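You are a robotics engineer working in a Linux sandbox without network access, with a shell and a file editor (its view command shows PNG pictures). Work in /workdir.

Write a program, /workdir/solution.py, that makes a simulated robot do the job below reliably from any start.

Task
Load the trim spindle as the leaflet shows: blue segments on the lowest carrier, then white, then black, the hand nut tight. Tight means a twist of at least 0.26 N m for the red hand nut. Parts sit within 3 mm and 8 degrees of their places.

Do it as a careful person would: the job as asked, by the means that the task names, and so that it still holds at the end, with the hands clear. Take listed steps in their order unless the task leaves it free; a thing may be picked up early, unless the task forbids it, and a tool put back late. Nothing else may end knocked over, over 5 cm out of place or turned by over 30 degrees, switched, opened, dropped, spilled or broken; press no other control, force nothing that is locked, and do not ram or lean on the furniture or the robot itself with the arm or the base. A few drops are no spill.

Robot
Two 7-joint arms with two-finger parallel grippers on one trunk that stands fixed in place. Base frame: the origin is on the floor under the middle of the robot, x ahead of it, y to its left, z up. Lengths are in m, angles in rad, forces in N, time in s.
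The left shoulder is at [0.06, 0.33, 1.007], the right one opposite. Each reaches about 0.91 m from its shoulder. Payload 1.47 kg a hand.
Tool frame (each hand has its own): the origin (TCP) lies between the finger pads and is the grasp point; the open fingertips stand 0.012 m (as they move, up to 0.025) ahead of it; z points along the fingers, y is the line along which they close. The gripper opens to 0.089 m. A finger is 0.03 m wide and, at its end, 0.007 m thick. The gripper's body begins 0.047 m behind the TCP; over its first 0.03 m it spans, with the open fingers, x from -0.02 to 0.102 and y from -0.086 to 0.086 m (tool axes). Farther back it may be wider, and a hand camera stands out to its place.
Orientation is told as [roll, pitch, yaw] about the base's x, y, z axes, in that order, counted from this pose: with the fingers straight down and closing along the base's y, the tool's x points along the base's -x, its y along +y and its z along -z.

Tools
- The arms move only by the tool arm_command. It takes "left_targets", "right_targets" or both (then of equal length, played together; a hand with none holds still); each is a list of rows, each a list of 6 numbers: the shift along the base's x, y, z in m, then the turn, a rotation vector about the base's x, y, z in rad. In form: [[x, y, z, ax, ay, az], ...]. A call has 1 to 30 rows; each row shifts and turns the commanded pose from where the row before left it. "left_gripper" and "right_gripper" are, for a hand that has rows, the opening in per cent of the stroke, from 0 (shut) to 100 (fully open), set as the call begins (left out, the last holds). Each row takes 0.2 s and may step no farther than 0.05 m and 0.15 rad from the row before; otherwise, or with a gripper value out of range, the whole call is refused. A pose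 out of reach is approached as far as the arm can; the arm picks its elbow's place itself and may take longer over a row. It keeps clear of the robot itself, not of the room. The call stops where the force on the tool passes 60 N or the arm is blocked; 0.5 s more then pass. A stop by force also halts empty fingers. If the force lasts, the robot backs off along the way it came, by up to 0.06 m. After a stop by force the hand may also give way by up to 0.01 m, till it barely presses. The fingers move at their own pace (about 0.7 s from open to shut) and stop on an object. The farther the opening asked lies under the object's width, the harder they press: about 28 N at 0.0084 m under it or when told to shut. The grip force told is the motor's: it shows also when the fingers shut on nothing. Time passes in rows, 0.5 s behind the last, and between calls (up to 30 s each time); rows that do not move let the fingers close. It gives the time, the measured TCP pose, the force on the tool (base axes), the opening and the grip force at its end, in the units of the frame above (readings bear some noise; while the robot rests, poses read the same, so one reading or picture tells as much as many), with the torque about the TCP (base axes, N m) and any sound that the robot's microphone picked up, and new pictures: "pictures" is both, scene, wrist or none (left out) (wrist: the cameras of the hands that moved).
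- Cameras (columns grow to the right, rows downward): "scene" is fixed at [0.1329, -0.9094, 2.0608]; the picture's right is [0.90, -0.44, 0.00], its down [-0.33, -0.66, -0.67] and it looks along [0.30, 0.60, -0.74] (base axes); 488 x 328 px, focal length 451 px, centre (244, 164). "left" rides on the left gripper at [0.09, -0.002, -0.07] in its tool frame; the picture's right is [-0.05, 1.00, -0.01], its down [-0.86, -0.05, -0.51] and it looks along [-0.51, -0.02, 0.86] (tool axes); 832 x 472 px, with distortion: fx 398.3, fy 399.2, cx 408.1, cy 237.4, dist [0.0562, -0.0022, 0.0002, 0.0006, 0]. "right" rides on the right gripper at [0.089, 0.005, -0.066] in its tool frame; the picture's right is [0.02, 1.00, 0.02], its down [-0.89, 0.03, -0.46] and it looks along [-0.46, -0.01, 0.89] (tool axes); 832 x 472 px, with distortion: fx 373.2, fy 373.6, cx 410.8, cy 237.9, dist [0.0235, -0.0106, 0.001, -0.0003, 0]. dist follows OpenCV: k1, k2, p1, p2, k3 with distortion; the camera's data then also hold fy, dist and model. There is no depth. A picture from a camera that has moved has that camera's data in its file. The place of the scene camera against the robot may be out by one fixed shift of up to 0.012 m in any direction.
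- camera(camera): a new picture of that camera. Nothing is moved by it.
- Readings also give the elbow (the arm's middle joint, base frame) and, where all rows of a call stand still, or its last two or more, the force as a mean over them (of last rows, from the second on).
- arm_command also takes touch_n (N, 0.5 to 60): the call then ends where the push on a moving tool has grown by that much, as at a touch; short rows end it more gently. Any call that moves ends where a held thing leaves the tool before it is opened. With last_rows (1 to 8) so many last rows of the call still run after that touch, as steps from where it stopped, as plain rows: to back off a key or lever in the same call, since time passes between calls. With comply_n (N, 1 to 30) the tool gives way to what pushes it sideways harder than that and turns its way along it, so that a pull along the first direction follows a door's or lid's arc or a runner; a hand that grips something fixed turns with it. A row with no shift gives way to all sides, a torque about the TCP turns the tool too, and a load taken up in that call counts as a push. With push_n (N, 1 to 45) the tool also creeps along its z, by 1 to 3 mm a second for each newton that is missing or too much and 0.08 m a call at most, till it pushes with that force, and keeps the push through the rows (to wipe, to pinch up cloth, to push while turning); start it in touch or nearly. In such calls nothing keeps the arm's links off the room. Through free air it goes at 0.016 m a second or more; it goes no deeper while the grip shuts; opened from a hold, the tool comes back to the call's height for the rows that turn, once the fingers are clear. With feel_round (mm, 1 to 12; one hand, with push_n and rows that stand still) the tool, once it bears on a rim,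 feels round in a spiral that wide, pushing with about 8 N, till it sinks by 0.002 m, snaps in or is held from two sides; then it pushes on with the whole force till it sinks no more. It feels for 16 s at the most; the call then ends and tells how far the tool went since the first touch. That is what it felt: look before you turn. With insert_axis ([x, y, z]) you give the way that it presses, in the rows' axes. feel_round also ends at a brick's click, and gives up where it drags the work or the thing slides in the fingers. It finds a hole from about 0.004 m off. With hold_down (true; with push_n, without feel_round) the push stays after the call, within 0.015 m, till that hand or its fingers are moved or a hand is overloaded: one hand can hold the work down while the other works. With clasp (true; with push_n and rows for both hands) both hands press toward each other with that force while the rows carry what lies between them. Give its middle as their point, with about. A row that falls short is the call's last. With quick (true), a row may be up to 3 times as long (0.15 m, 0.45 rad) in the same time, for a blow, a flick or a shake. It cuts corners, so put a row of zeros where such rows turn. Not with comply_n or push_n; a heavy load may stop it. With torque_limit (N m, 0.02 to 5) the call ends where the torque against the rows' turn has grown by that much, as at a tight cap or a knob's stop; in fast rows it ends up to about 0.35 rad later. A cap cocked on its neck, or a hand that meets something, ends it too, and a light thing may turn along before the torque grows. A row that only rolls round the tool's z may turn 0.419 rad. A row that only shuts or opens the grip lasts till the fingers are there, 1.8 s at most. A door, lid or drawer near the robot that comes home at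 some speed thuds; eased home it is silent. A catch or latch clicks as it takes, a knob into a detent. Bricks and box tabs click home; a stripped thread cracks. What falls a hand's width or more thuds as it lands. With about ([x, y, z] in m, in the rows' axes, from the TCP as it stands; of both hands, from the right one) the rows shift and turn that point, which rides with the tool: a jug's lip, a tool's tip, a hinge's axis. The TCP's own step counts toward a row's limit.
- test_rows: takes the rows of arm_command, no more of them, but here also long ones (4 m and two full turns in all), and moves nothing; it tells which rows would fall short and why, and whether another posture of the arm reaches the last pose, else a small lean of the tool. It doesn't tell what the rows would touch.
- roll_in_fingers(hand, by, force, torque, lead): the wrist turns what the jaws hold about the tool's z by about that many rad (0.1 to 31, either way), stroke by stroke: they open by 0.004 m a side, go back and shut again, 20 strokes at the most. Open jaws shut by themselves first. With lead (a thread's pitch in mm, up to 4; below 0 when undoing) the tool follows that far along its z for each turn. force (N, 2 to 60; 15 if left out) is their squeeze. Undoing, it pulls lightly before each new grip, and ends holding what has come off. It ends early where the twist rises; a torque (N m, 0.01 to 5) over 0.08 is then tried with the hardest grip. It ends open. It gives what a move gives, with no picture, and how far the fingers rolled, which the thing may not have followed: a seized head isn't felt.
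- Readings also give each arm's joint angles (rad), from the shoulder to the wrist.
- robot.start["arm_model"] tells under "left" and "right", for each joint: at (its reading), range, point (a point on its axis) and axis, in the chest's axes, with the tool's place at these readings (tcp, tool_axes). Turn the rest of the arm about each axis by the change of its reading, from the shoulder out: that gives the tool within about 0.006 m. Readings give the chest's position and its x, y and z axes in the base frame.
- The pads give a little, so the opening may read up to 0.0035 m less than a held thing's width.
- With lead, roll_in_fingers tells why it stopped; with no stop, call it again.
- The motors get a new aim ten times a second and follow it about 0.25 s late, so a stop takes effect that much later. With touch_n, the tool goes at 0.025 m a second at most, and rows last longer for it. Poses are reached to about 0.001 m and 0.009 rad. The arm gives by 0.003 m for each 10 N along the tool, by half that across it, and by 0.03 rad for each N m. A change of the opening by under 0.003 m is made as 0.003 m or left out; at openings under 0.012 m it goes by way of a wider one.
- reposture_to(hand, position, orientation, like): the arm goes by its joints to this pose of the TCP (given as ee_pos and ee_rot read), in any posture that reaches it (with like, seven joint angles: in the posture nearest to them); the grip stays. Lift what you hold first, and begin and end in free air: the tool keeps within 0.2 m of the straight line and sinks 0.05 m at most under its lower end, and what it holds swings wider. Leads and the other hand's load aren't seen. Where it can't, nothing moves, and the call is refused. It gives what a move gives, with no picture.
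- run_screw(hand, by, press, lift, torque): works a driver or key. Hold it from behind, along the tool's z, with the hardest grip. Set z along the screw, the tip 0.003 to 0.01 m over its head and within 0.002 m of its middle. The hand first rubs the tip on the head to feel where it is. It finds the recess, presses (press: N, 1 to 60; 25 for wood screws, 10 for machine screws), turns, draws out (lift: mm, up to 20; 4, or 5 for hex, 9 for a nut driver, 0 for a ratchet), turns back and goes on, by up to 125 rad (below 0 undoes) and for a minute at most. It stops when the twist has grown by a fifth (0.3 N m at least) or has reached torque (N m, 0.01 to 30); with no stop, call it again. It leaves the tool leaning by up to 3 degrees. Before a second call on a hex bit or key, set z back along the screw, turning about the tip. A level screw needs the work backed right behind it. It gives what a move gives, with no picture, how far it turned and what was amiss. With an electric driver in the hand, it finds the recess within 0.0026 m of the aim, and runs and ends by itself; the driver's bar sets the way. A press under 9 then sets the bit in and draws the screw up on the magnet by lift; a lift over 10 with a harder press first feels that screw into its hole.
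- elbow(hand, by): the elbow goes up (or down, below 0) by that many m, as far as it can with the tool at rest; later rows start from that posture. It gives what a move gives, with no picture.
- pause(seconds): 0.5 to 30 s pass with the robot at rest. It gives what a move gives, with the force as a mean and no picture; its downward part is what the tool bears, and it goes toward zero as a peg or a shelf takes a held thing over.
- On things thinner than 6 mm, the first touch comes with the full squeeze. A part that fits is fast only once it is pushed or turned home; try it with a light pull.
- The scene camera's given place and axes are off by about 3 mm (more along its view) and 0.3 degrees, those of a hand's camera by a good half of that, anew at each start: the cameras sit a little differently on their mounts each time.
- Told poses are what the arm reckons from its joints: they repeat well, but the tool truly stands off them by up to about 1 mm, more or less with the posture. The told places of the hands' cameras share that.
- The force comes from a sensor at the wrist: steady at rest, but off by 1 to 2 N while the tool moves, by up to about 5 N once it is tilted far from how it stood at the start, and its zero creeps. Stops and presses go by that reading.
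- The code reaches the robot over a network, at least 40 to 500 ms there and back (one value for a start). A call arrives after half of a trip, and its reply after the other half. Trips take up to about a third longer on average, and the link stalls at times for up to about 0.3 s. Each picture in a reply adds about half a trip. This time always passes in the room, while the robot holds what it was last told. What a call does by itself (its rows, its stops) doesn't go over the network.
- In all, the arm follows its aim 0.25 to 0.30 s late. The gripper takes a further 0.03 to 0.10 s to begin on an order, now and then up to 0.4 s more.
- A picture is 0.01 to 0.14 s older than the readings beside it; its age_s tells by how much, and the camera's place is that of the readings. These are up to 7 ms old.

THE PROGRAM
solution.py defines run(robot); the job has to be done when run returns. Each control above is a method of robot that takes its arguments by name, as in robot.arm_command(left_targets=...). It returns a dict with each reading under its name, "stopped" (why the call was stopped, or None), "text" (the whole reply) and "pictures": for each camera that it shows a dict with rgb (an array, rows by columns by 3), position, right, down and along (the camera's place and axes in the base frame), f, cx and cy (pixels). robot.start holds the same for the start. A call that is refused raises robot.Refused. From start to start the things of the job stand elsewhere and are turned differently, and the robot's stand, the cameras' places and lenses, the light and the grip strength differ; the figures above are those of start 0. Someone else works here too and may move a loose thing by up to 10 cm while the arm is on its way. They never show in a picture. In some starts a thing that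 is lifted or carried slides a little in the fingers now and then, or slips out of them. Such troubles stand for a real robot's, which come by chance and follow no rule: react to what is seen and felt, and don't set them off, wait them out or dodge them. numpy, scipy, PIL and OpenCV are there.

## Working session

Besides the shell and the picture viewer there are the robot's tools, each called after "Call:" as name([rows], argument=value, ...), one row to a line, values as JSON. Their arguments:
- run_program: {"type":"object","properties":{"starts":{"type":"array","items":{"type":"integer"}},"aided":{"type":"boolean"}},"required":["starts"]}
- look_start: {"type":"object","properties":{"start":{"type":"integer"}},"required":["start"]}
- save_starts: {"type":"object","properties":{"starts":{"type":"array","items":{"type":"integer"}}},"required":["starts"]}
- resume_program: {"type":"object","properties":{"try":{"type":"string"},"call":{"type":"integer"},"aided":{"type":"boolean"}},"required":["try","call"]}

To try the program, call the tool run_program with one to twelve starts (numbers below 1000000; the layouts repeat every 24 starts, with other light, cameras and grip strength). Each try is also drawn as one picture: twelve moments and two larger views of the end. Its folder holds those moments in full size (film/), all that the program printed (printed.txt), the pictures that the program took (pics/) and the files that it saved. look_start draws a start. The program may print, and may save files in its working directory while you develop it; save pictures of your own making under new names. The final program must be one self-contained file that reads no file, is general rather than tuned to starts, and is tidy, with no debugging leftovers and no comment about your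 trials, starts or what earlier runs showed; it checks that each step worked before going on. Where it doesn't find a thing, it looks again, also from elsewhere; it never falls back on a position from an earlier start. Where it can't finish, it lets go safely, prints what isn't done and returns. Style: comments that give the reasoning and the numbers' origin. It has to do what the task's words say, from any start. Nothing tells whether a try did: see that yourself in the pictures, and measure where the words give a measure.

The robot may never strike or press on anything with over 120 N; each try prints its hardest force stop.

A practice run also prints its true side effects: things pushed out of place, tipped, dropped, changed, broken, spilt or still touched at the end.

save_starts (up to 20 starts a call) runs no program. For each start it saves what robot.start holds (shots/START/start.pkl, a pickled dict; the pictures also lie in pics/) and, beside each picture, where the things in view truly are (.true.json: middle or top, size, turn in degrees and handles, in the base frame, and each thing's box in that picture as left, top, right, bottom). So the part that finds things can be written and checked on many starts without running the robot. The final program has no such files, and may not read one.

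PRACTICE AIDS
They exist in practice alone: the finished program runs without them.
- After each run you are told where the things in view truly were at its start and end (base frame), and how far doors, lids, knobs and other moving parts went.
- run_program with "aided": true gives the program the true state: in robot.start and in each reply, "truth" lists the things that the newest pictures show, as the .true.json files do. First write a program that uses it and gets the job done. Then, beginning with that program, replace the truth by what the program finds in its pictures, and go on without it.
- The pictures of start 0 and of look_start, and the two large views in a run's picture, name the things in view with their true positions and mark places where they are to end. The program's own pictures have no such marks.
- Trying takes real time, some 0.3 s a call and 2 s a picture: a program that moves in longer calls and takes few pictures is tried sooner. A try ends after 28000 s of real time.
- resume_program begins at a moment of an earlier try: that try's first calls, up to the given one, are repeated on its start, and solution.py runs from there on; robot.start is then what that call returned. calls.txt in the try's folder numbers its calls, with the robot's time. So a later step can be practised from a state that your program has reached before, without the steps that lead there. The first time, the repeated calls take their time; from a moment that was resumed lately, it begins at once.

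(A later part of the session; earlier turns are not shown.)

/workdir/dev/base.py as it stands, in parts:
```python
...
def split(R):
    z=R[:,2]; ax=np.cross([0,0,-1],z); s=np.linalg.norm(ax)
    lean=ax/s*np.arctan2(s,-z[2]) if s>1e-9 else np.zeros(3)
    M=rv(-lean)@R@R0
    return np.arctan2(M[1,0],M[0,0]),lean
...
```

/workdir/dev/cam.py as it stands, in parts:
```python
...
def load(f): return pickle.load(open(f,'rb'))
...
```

View /workdir/runs/042_start82/film.png

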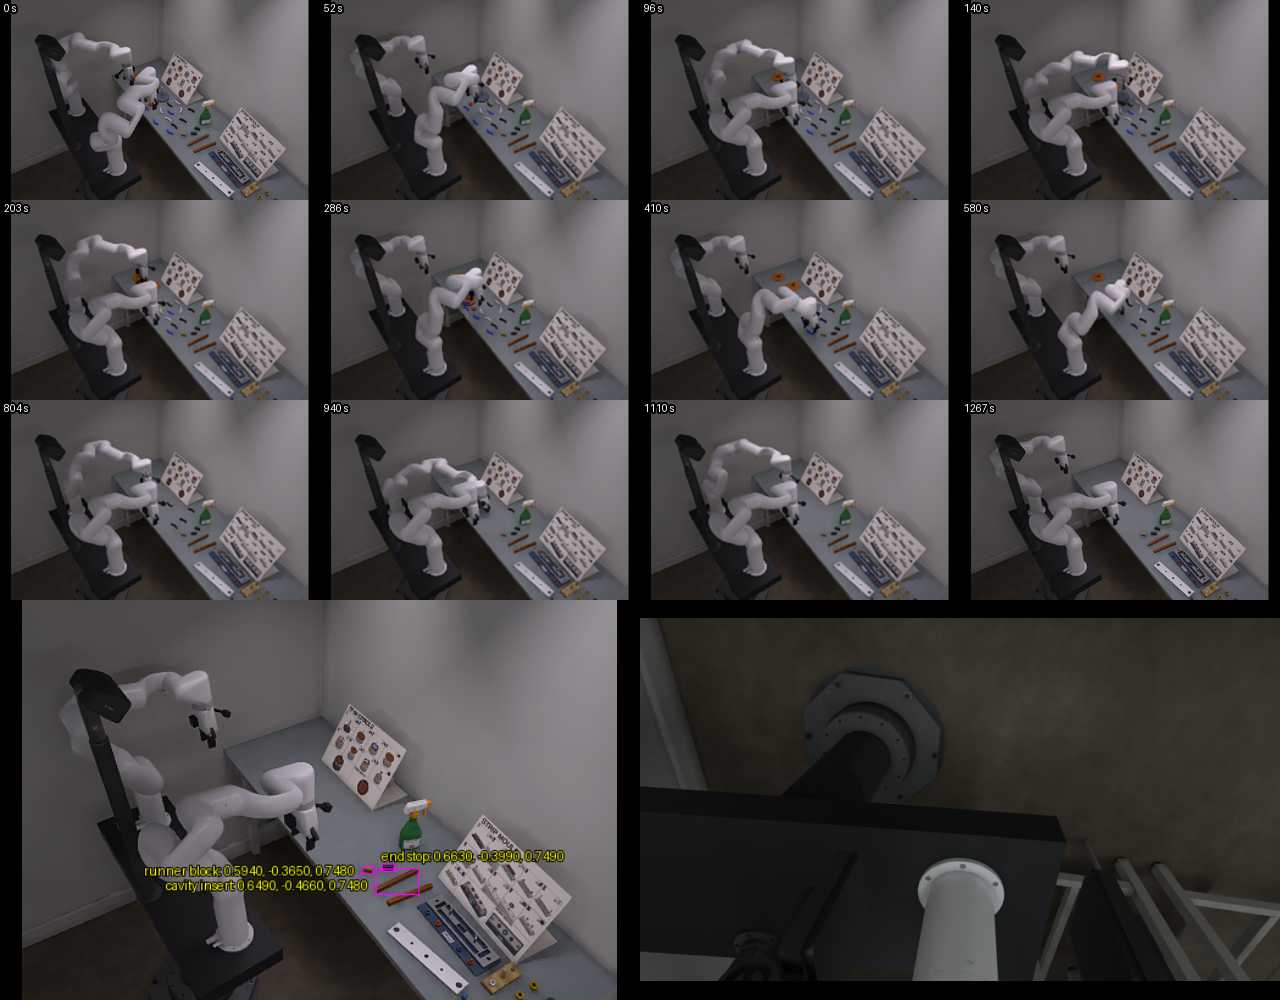

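```bash
cd /workdir && ls runs/042_start82 runs/042_start82/film && ls runs/042_start82/pics | tail -8 && tail -12 runs/042_start82/calls.txt | cut -c1-400; awk 'length>100' solution.py; md5sum solution.py; ls runs | tail -14
```

```text
runs/042_start82:
calls.txt
film
film.png
pics
printed.txt
solution.py

runs/042_start82/film:
00_0s.png
01_52s.png
02_96s.png
03_140s.png
04_203s.png
05_286s.png
06_410s.png
07_580s.png
08_804s.png
09_940s.png
10_1110s.png
11_1267s.png
466_left.json
466_left.png
472_left.json
472_left.png
481_left.json
481_left.png
483_left.json
483_left.png
425 1245.4 s camera
426 1252.2 s arm_command
427 1252.3 s camera
428 1255.9 s arm_command
429 1257.8 s arm_command
430 1259.2 s arm_command
431 1260.2 s arm_command
432 1261.1 s arm_command
433 1262.3 s arm_command
434 1263.6 s arm_command
435 1265.1 s arm_command
436 1267.2 s reposture_to
        yield (0, 0, z if flat or part.roll() < 0 else 2.2), (90 + side) * DEG, Segment.grip_width, 0
f46a9b87185f8b0854e408ac8cd3c08e  solution.py
041_start70
041_start71
042_start72
042_start73
042_start74
042_start75
042_start76
042_start77
042_start78
042_start79
042_start80
042_start81
042_start82
042_start83
```

```bash
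cd /workdir && for s in $(seq 72 83); do cmp solution.py runs/042_start$s/solution.py; echo $s $(ls runs/042_start$s/pics/*.png | wc -l) $(ls runs/042_start$s/pics/*.png | tail -2 | xargs -n1 basename); done
python - <<'E'
import glob,cv2,numpy as np
t=[]
for s in range(72,84):
    f=sorted(glob.glob(f'runs/042_start{s}/pics/*.png'))[-1]
    im=cv2.resize(cv2.imread(f),(624,354),interpolation=cv2.INTER_AREA)
    cv2.putText(im,f'{s} {f.split("/")[-1]}',(5,20),0,0.6,(0,255,255),2); t.append(im)
cv2.imwrite('dev/end12.png',np.vstack([np.hstack(t[i:i+3]) for i in range(0,12,3)]))
E
```

```text
72 106 491_left.png 493_left.png
73 103 476_left.png 478_left.png
74 98 465_left.png 467_left.png
75 98 485_left.png 487_left.png
76 100 485_right.png 487_right.png
77 105 513_right.png 515_right.png
78 103 481_left.png 483_left.png
79 97 450_left.png 452_left.png
80 102 510_left.png 512_left.png
81 107 499_left.png 501_left.png
82 96 481_left.png 483_left.png
83 95 472_left.png 474_left.png
```

View /workdir/dev/end12.png

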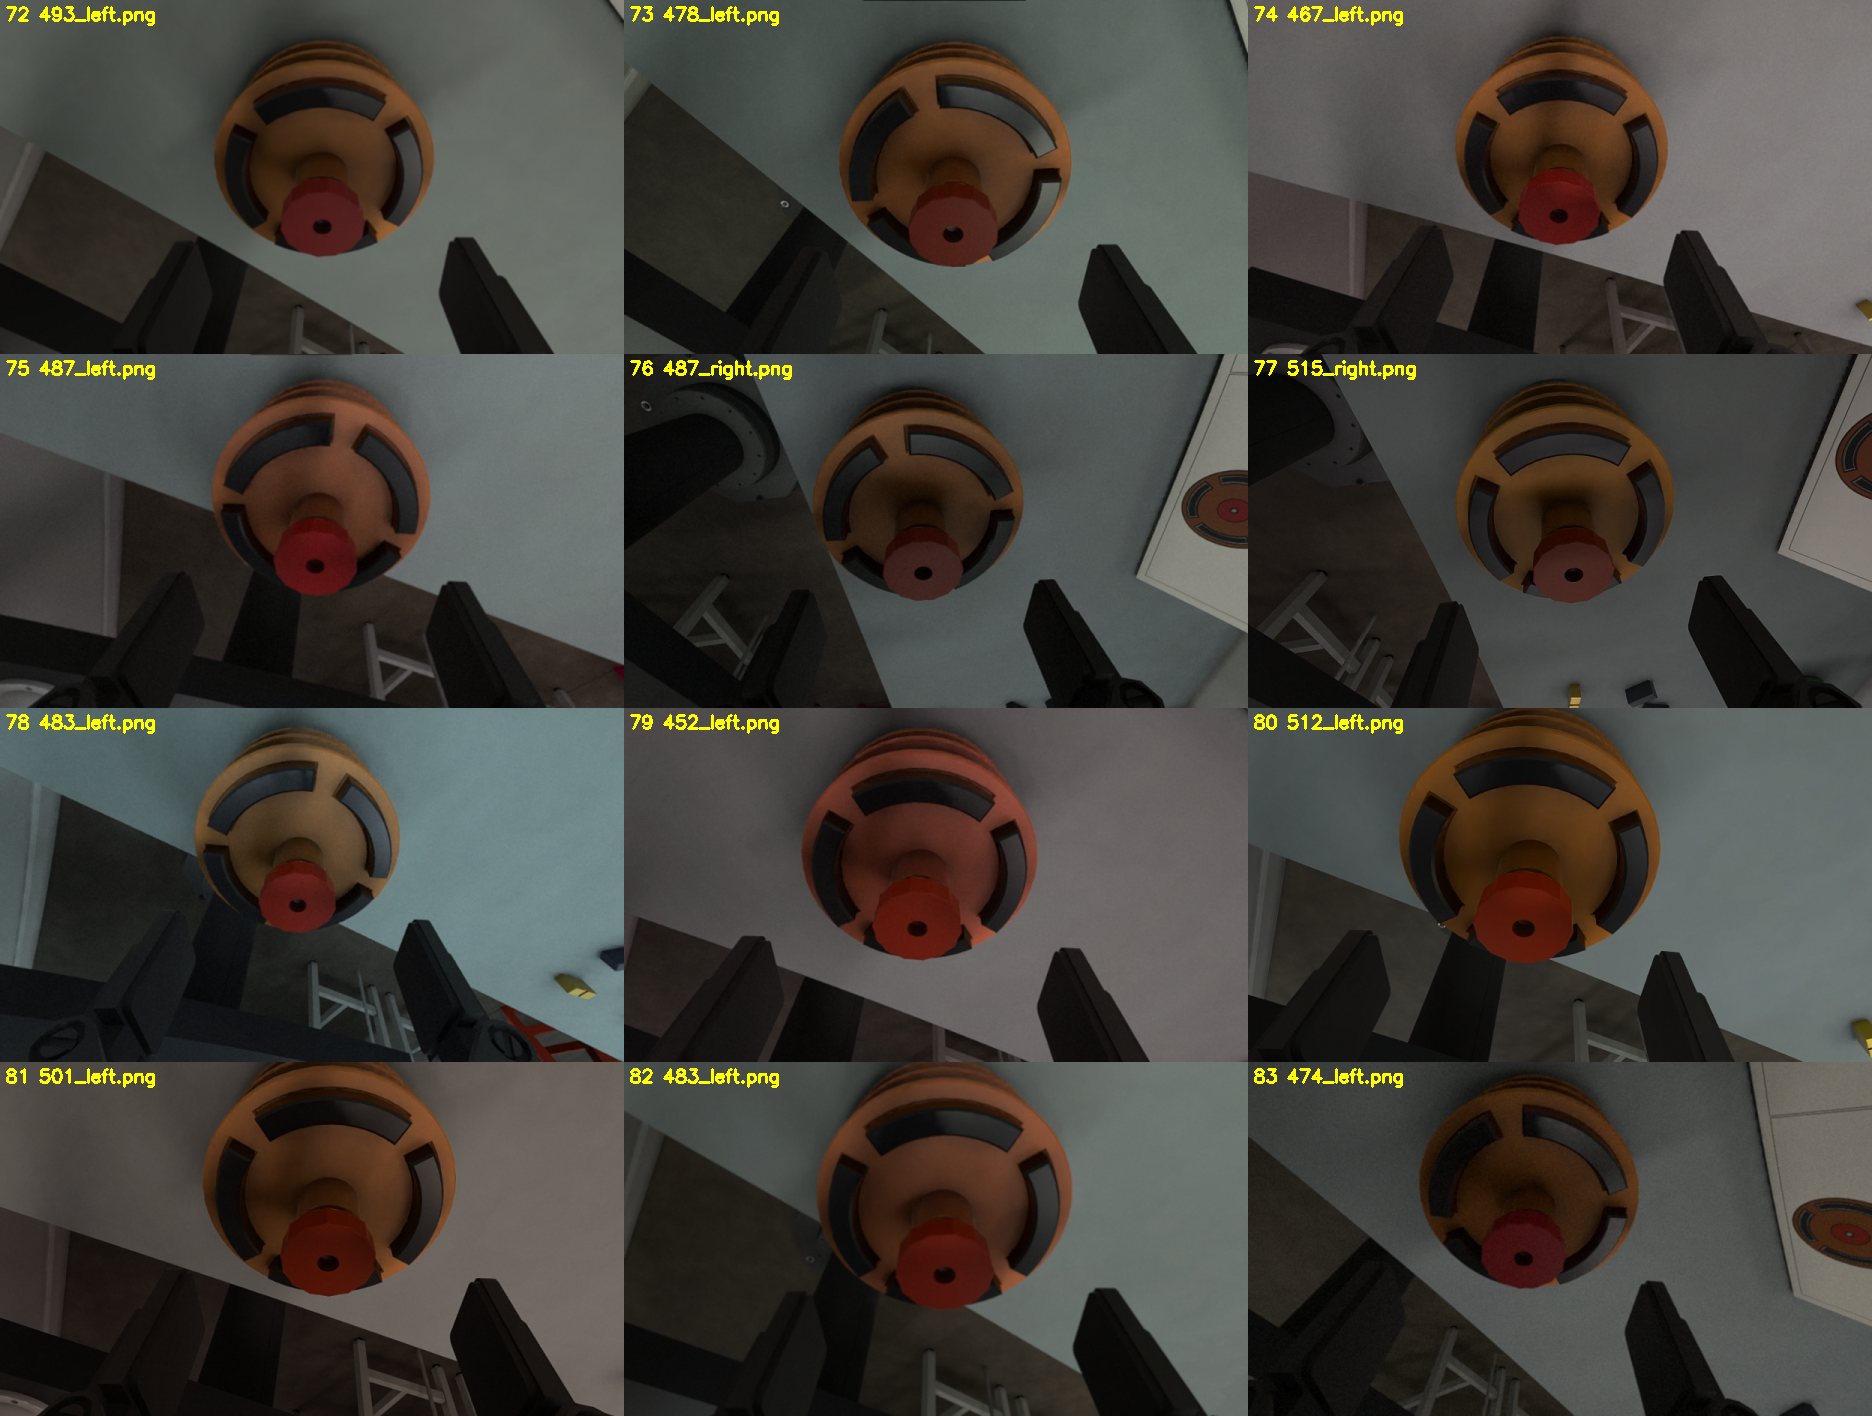

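```bash
cd /workdir && sed -n 1960,2210p solution.py
```

```text
            self.scene.loose.append(part.at(at_height(levelled(part.T), self.scene.bench)))
        self.rise(hand)

    def slide_stand(self, move):
        """The stand may weigh more than the 14 N that a hand can lift, so it is slid, while
        the hand takes 9 to 12 N of its weight (a millimetre makes 3)."""
        hand = move.hand
        self.take(move)
        before, unloaded, lift = hand.T, hand.read("force")[2], 0
        while lift < 7 and unloaded - hand.read("force")[2] < 9:
            hand.command([[0, 0, MM, 0, 0, 0]])
            lift += 1
        goal, back = at_height(move.place @ move.grip.T, hand.T[2, 3]), np.zeros(2)
        # A foot that is turned to and fro meanwhile slides much more easily.
        turns = (5, 5, -5, -5, -5, -5, 5, 5) if self.stand_rocks else (0, 0, 0)
        to_and_fro = np.outer(turns, (0, 0, 0, 0, 0, DEG))
        for leg in np.array(rows_of([hand.T, *hand.way(hand.T, goal, 0.015)])):
            stopped = hand.command(leg / len(turns) + to_and_fro, touch_n=18)
            risen = (hand.T - before)[2, 3]
            if risen > (lift + 2) * MM:
                # It has rocked onto its edge, and is eased down again. The grip is half
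                # again as high as the foot's radius.
                self.stand_rocks, back = True, 1.5 * risen * unit((before - goal)[:2, 3])
            if stopped or back.any():
                break
        hand.command([np.array([*back, -lift * MM, 0, 0, 0]) / 3] * 3)
        hand.jaws(move.grip.opening)
        self.scene.move_spindle(at_height(levelled(hand.T @ inv(before) @ move.part.T),
                                          move.part.T[2, 3]) @ inv(move.part.T))
        self.rise(hand)

    def line_up(self, hand, seat, height):
        """Hold the part at this height over its seat, by a picture that shows both. Returns
        the tool's pose for the part in its seat."""
        scene = self.scene
        self.carry(hand, raised(scene.top.T @ seat, height))
        for _ in range(3):
            view, before = self.look_at_held(hand), scene.top.T
            found = scene.track_spindle(view)
            if not found or apart(before, scene.top.T) > 8 * MM:
                raise Setback("the stand has been moved")
            goal = scene.top.T @ seat @ inv(hand.held.T)
            if tilt_of(hand.T @ hand.held.T) > 12 * DEG or apart(goal, hand.T) > 12 * MM:
                raise Setback(f"the {hand.held} has slid too far in the fingers")
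            if apart(goal, hand.T) < 3 * MM and tilt_of(hand.T @ hand.held.T) < 2 * DEG:
                break
            hand.go(raised(goal, height), touch_n=8)
        return goal

    def seat_segment(self, hand, seat):
        """Lower a segment into its pocket, which is 3 mm deep. If it stops over half way
        down, it is lined up afresh; in the end it may be left to slide in off its chamfer."""
        for allowed in (1.7, 1.7, 2.4):
            goal = self.line_up(hand, seat, 0.02)
            # The arm's error is alike through one descent, so the second leg makes it good.
            if not hand.go(raised(goal, 9 * MM), touch_n=4, pace=0.004):
                hand.go(raised(goal, 5.5 * MM), raised(goal, -3 * MM), touch_n=4, pace=0.002)
            if hand.T[2, 3] - goal[2, 3] < allowed * MM:
                return self.leave_seated(hand, seat, 0.03)
            hand.go(raised(goal, 0.02))
        self.scene.mishaps.append(goal)
        raise Setback(f"the {hand.held} doesn't go into its pocket")

    def seat_carrier(self, hand, seat):
        stand = self.scene.stand
        stud_top, shoulder = stand.points([(0, 0, Stand.height), (0, 0, Stand.shoulder)])[:, 2]
        seat_z = (self.scene.top.T @ seat)[2, 3]
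        goal = self.line_up(hand, seat, stud_top - seat_z + 0.02)
        # The stud would meet the palm, 47 mm behind the TCP, before the lowest carrier is
        # home. That one slides the last bit down the post by itself.
        end = at_height(goal, max(goal[2, 3] - 2 * MM, stud_top - 0.044))
        down = end[2, 3] + 8 * MM
        for force in (8, 12):           # the bore has 0.4 mm of play, less than the arm's error
            if hand.T[2, 3] > down and not hand.go(
                    raised(goal, shoulder - seat_z + 6 * MM), touch_n=force - 2, pace=0.005):
                hand.go(raised(goal, shoulder - seat_z + 2 * MM), end, touch_n=force, pace=0.005)
        for twist in (0, 0, 4, -8):     # it may catch on the stud, and again on the post's end
            if hand.T[2, 3] < down:
                break
            if twist:
                hand.command([[0, 0, 2 * MM, 0, 0, twist * DEG]])
            hand.command([STILL] * 2, push_n=8, feel_round=3, insert_axis=[0, 0, -1])
        if hand.T[2, 3] > down:
            raise Setback("the carrier doesn't go down the post")
        self.leave_seated(hand, seat, self.scene.aloft - hand.T[2, 3])

    def leave_seated(self, hand, seat, height):
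        """Let go, back off by this height, and see that the part sits."""
        scene, seated = self.scene, self.scene.top.T @ seat
        part = self.let_go(hand)
        if apart(part.T, seated) > 3 * MM:      # feeling for the seat has dragged the stand
            scene.move_spindle(pose((*(part.T - seated)[:2, 3], 0)))
        part.T = scene.top.T @ seat
        scene.stack.append(part)
        hand.go(raised(hand.T, height))
        view = hand.look()
        scene.track_spindle(view)
        self.check_seated(part, [view])
        self.rise(hand)

    def seat_nut(self, hand, seat):
        stud = self.scene.stand.points((0, 0, Stand.height))[2] - (self.scene.top.T @ seat)[2, 3]
        goal = self.line_up(hand, seat, stud + 0.016)
        hand.go(raised(goal, stud + 3 * MM), goal, touch_n=3, pace=0.003)
        hand.command([STILL] * 2, push_n=6, feel_round=3)
        nut, hand.held = hand.held, None
        for _ in range(6):              # each call makes nearly three of at most twelve turns
            snug = hand.roll(30, torque=SNUG)
            if snug:
                break
        hand.go(raised(hand.T, 0.03))
        view = hand.look()
        nut = nut.at(self.scene.top.T @ seat)
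        self.scene.stack.append(nut)
        self.scene.track_spindle(view)
        self.check_seated(nut, [view])
        self.rise(hand)

    def unscrew(self, hand):
        """Take off a nut that has not run down to its seat."""
        for _ in range(6):
            hand.roll(-30)
            if hand.read("gripper_force") > 1:  # the fingers stay shut on what has come off
                return hand.jaws(0)
        hand.held = None
        raise Unfinished("the nut is stuck on the stud")

    def tighten(self):
        """Turn the snug nut on, till the wrist feels the twist that is asked for."""
        scene, nut = self.scene, self.scene.stack[-1]
        efforts = {(hand, grip): 9 * (hand.parked + scene.failures(T)) + abs(hand.posture(T)[2] - 1)
                   for grip in seating_grips(nut) for hand in self.hands for T in [nut.T @ grip.T]
                   if hand.reaches(at_height(T, scene.aloft), 5)}
        if not efforts:
            raise Unfinished("the nut is out of reach")
        hand, grip = min(efforts, key=efforts.get)
        zero = hand.read("wrist_torque")[2]
        self.take(Move(nut, hand, grip, None, None))
        # The stand would turn along unless it is pressed onto the bench. Too hard a press,
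        # though, makes smooth pads slide down the nut, so it grows only as needed.
        twists, lowest = [0], hand.T[2, 3] - 3 * MM
        for press in (7, 7, 7, 7, 9, 11, 13, 15, 17, 19):
            hand.command([[0, 0, 0, 0, 0, -0.1]], push_n=press, hold_down=True)
            twists.append(hand.read("wrist_torque")[2] - zero)
            self.tight = max(np.mean(twists[-2:]), twists[-1] - 0.1) > TIGHT
            if self.tight or hand.T[2, 3] < lowest:
                break
        hand.jaws(grip.opening)
        hand.go(raised(hand.T, 0.05))

    # ----- the whole

    def look_for_wanted(self):
        scene = self.scene
        if scene.missing():
            self.find_everything()
        kind, _ = scene.wanted()
        if not any(part.kind == kind for part in scene.loose):
            raise Unfinished(f"no {name_of(kind)} is to be found")

    def plan(self):
        scene = self.scene
        self.look_for_wanted()
        if move := next_move(scene, self.hands):
            return move
        # What seems to be in the way may be bench that has not been seen well.
        for _, view in self.lookouts(*LOOKOUTS[-1], scene.bench):
            scene.observe(view)
        self.look_for_wanted()
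        if move := next_move(scene, self.hands) or Planner(scene, self.hands, 1).make_room():
            return move
        raise Unfinished(f"no {name_of(scene.wanted()[0])} can be brought to its seat")

    def step(self):
        scene = self.scene
        if len(scene.stack) == len(ORDER):
            return self.tighten()
        move = self.plan()
        if move.seat is not None and move.part.shape is not Segment:
            self.inspect_spindle()
            move = self.plan()
        if move.part not in scene.loose:
            return self.slide_stand(move)
        on_stud = move.part.shape is Nut and apart(move.part.T, scene.stand.T) < 5 * MM
        self.take(move)
        if on_stud:
            self.unscrew(move.hand)
        if move.seat is None:
            return self.set_down(move.hand, move.place)
        seating = {Segment: self.seat_segment, Carrier: self.seat_carrier, Nut: self.seat_nut}
        seating[move.part.shape](move.hand, move.seat)

    def empty(self, hand):
        """Take a hand aloft, after setting down whatever it holds."""
        if hand.flipped():
            hand.park()
        self.rise(hand)
        if hand.held:
            place = Planner(self.scene, self.hands, boldness=1).resting_place(hand)
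            self.fly(hand, at_height(place @ inv(hand.held.T), self.scene.aloft))
            self.set_down(hand, place)

    def work(self):
        try:
            self.get_acquainted()
        except (Setback, Unfinished, self.robot.Refused) as setback:
            print(f"Setback: {setback}.")
            self.get_acquainted()
        best, idle, upset = 0, 0, False
        while not self.tight:
            try:
                if upset:
                    for hand in self.hands:
                        self.empty(hand)
                    self.find_everything()
                    upset = False
                self.step()
            except (Setback, self.robot.Refused) as setback:
                print(f"Setback: {setback}.")
                upset = True
            idle = 0 if len(self.scene.stack) > best else idle + 1
            best = max(best, len(self.scene.stack))
            if idle > PATIENCE:
                raise Unfinished("too many tries have brought nothing")

    def withdraw(self):
        """Leave the hands empty and clear, however the work has ended."""
        for hand in self.hands:
            if self.scene:
                with suppress(Setback, self.robot.Refused):
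                    self.empty(hand)
            with suppress(Setback, self.robot.Refused):
                if hand.held:           # no good place was to be had: onto what lies beneath
                    hand.go(at_height(hand.T, self.scene.bench), touch_n=4, pace=0.005)
                    self.let_go(hand)
                    self.rise(hand)
            with suppress(self.robot.Refused):
                hand.park()


def run(robot):
    job = Job(robot)
    try:
        job.work()
        print("The spindle is loaded and its nut is tight.")
    except (Unfinished, Setback, robot.Refused) as reason:
        left = Counter(map(name_of, ORDER[len(job.scene.stack) if job.scene else 0:]))
        steps = [f"putting on {count} x {name}" for name, count in left.items()]
        print(f"Stopped: {reason}. Not done: {', '.join([*steps, 'tightening the nut'])}.")
    finally:
        job.withdraw()
```

```bash
cd /workdir && cat runs/042_start82/pics/483_left.json | head -c 700; echo; OMP_NUM_THREADS=1 python - <<'E'
import glob,cv2,json,numpy as np
end={72:(.63,.225,.762,.794),73:(.632,.192,.772,.805),74:(.632,.186,.759,.792),75:(.581,.043,.759,.79),76:(.6,-.013,.759,.793),77:(.61,-.107,.76,.792),78:(.588,.032,.757,.79),79:(.641,.291,.756,.786),80:(.621,.141,.769,.803),81:(.635,.194,.776,.809),82:(.593,.106,.765,.799),83:(.644,.233,.766,.798)}
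out={0:[],1:[]}
for s,(x,y,*zs) in end.items():
    best={0:(-1,),1:(-1,)}
    for f in sorted(glob.glob(f'runs/042_start{s}/pics/*.png')):
        if 'scene' in f: continue
        try: c=json.load(open(f[:-4]+'.json'))
        except Exception: continue
        R=np.array([c['right'],c['down'],c['along']]); p=np.array(c['position'])
        if np.hypot(p[0]-x,p[1]-y)>0.17: continue
        im=cv2.imread(f); g=im.astype(float)
        for k,z in enumerate(zs):
            a=np.linspace(0,2*np.pi,180,endpoint=False)
            def ring(r,zz):
                q=(np.c_[x+r*np.cos(a),y+r*np.sin(a),0*a+zz]-p)@R.T
                return (q[:,:2]/q[:,2:]*c['f']+(c['cx'],c['cy']))
            u=ring(.0487,z+.006); ok=(u>=0).all(1)&(u<(831,471)).all(1)
            if ok.sum()<100: continue
            v=g[u[ok,1].astype(int),u[ok,0].astype(int)]
            w=ring(.034,z-.003).clip(0,(831,471)).astype(int); ref=np.median(g[w[:,1],w[:,0]],0)
            if ref[2]<1.3*ref[0]: continue
            sc=((v[:,0]>1.35*v[:,2]+5)&(v[:,0]>1.15*v[:,1])).sum() if k==0 else ((v.min(1)>0.62*v.max(1))&(v[:,2]>0.9*ref[2])).sum()
            if sc>best[k][0]: best[k]=(sc,f,ring(.075,z))
    for k in (0,1):
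        sc,f,u=best[k]; im=cv2.imread(f); m=(u.min(0)+u.max(0))/2; h=int((u.max(0)-u.min(0)).max())
        t=cv2.resize(cv2.getRectSubPix(im,(h,h),tuple(map(float,m))),(300,300),interpolation=cv2.INTER_AREA)
        t=cv2.convertScaleAbs(t,alpha=1.5)
        cv2.putText(t,f'{s} {f.split("/")[-1][:-4]}',(4,16),0,0.5,(0,255,255),1); out[k].append(t)
T=out[0]+out[1]
cv2.imwrite('dev/tiers12.png',np.vstack([np.hstack(T[i:i+6]) for i in range(0,24,6)]))
E
```

```text
{"position": [0.6613, 0.1586, 0.9791], "right": [0.5447, -0.8384, -0.0174], "down": [-0.7003, -0.4661, 0.5408], "along": [-0.4615, -0.2825, -0.841], "f": 443.9, "cx": 403.9, "cy": 227.3, "fy": 444.4, "dist": [0.0581, -0.0263, 0.0001, 0.0008, 0], "model": "radial", "age_s": 0.028}
```

View /workdir/dev/tiers12.png

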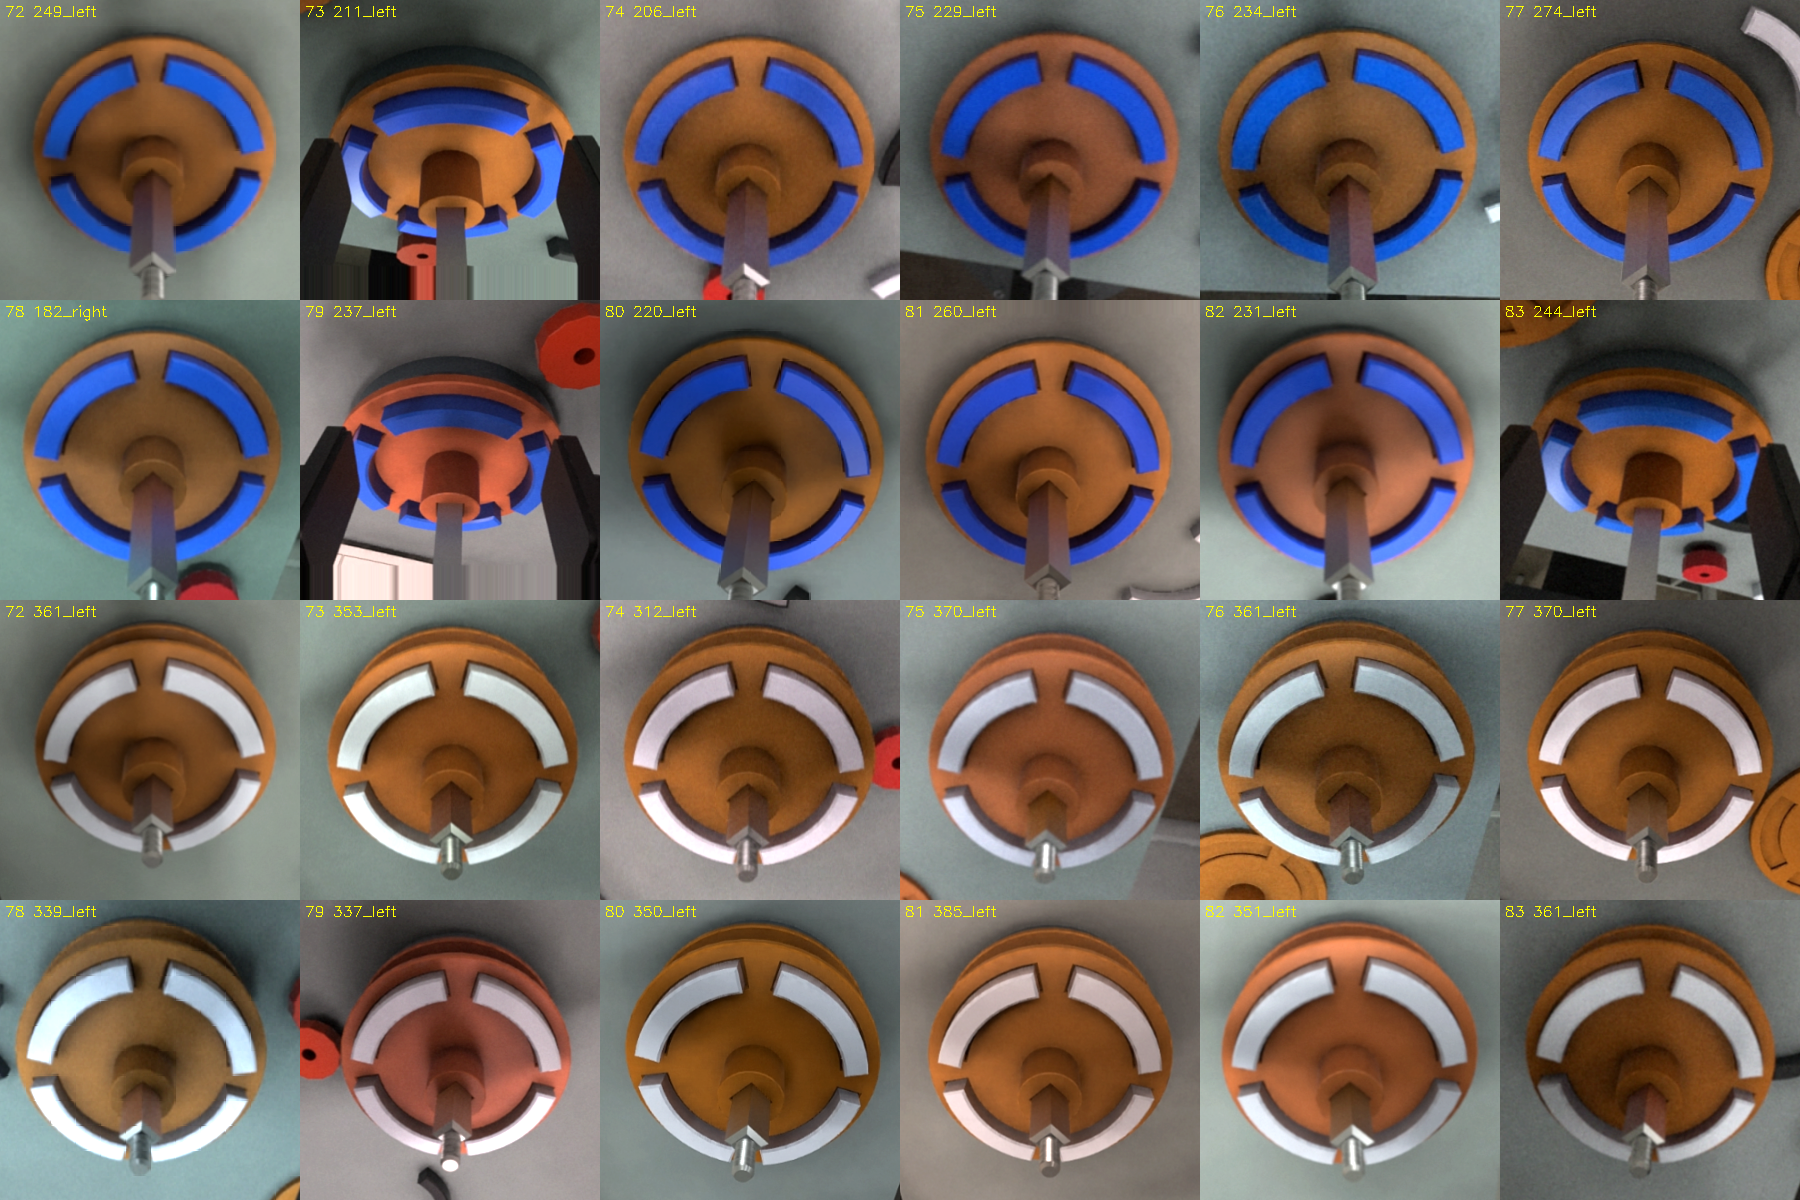

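```bash
cd /workdir && grep -nE "TIGHT|SNUG" solution.py; grep -nE "truth|open\(|LOG|imwrite|pickle|\.save|trial|start [0-9]" solution.py; for s in $(seq 72 83); do echo "== $s"; cat runs/042_start$s/printed.txt; done
```

```text
1639:SNUG = 0.15             # N m: well under the twist that turns the loose stand along
1640:TIGHT = 0.34            # N m: the 0.26 asked for, and the 0.08 by which readings jitter
2067:            snug = hand.roll(30, torque=SNUG)
2104:            self.tight = max(np.mean(twists[-2:]), twists[-1] - 0.1) > TIGHT
687:        trials = [part.at(part.T @ yawed(a * DEG)) for a in range(-30, 60, 15)]
688:        supports = [fit(trial, views, spread(xy=0.5, yaw=4), others) for trial in trials]
689:        support, part.T = max(supports), trials[np.argmax(supports)].T
721:            trials = [Part(Carrier, pose((s - 1) * (part.T[:3, 3] - eye)) @ part.T, s, "red")
723:            supports = [fit(trial, [other], spread(xy=1)) for trial in trials]
724:            best = trials[np.argmax(supports)]
1144:        for _, trial in guesses:
1145:            if sum(apart(T, trial.T) < 0.02 and np.allclose(T[2, :3], trial.T[2, :3])
1148:            near = [other for other in self.parts if apart(other.T, trial.T) < 0.13]
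1149:            if showing := self.showing(trial, looks, near):
1150:                tried.append(trial.T)
1152:                    support = fit(trial, showing, doubt, near)
1154:                finds.append((support * min(len(self.showing(trial, looks, near)) / 2, 1), trial))
1159:    def showing(self, trial, looks, near):
1162:        core = trial.points(trial.shape.core)
1163:        if (self.clear[cells_of(core)].mean() < 0.8 or trial.bottom() < self.bench - 3 * MM
1166:        alike = [part for part in near if part.shape is trial.shape and part not in self.carriers]
1172:                glare = trial.shape is Segment and colour == "white"
1173:                if view.share(bare, seen) > 0.3 or colour != trial.colour and not glare:
== 72
Setback: the fingers have no proper hold of the blue segment.
The spindle is loaded and its nut is tight.
== 73
Setback: the blue segment is not where it was.
The spindle is loaded and its nut is tight.
== 74
Setback: the stand is not where it was.
The spindle is loaded and its nut is tight.
== 75
The spindle is loaded and its nut is tight.
== 76
The spindle is loaded and its nut is tight.
== 77
Setback: the black segment slipped out of the fingers.
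The spindle is loaded and its nut is tight.
== 78
Setback: the fingers have no proper hold of the white segment.
The spindle is loaded and its nut is tight.
== 79
Setback: the fingers have no proper hold of the blue segment.
The spindle is loaded and its nut is tight.
== 80
The spindle is loaded and its nut is tight.
== 81
Setback: the fingers have no proper hold of the nut.
Setback: the carrier slipped out of the fingers.
The spindle is loaded and its nut is tight.
== 82
The spindle is loaded and its nut is tight.
== 83
The spindle is loaded and its nut is tight.
```

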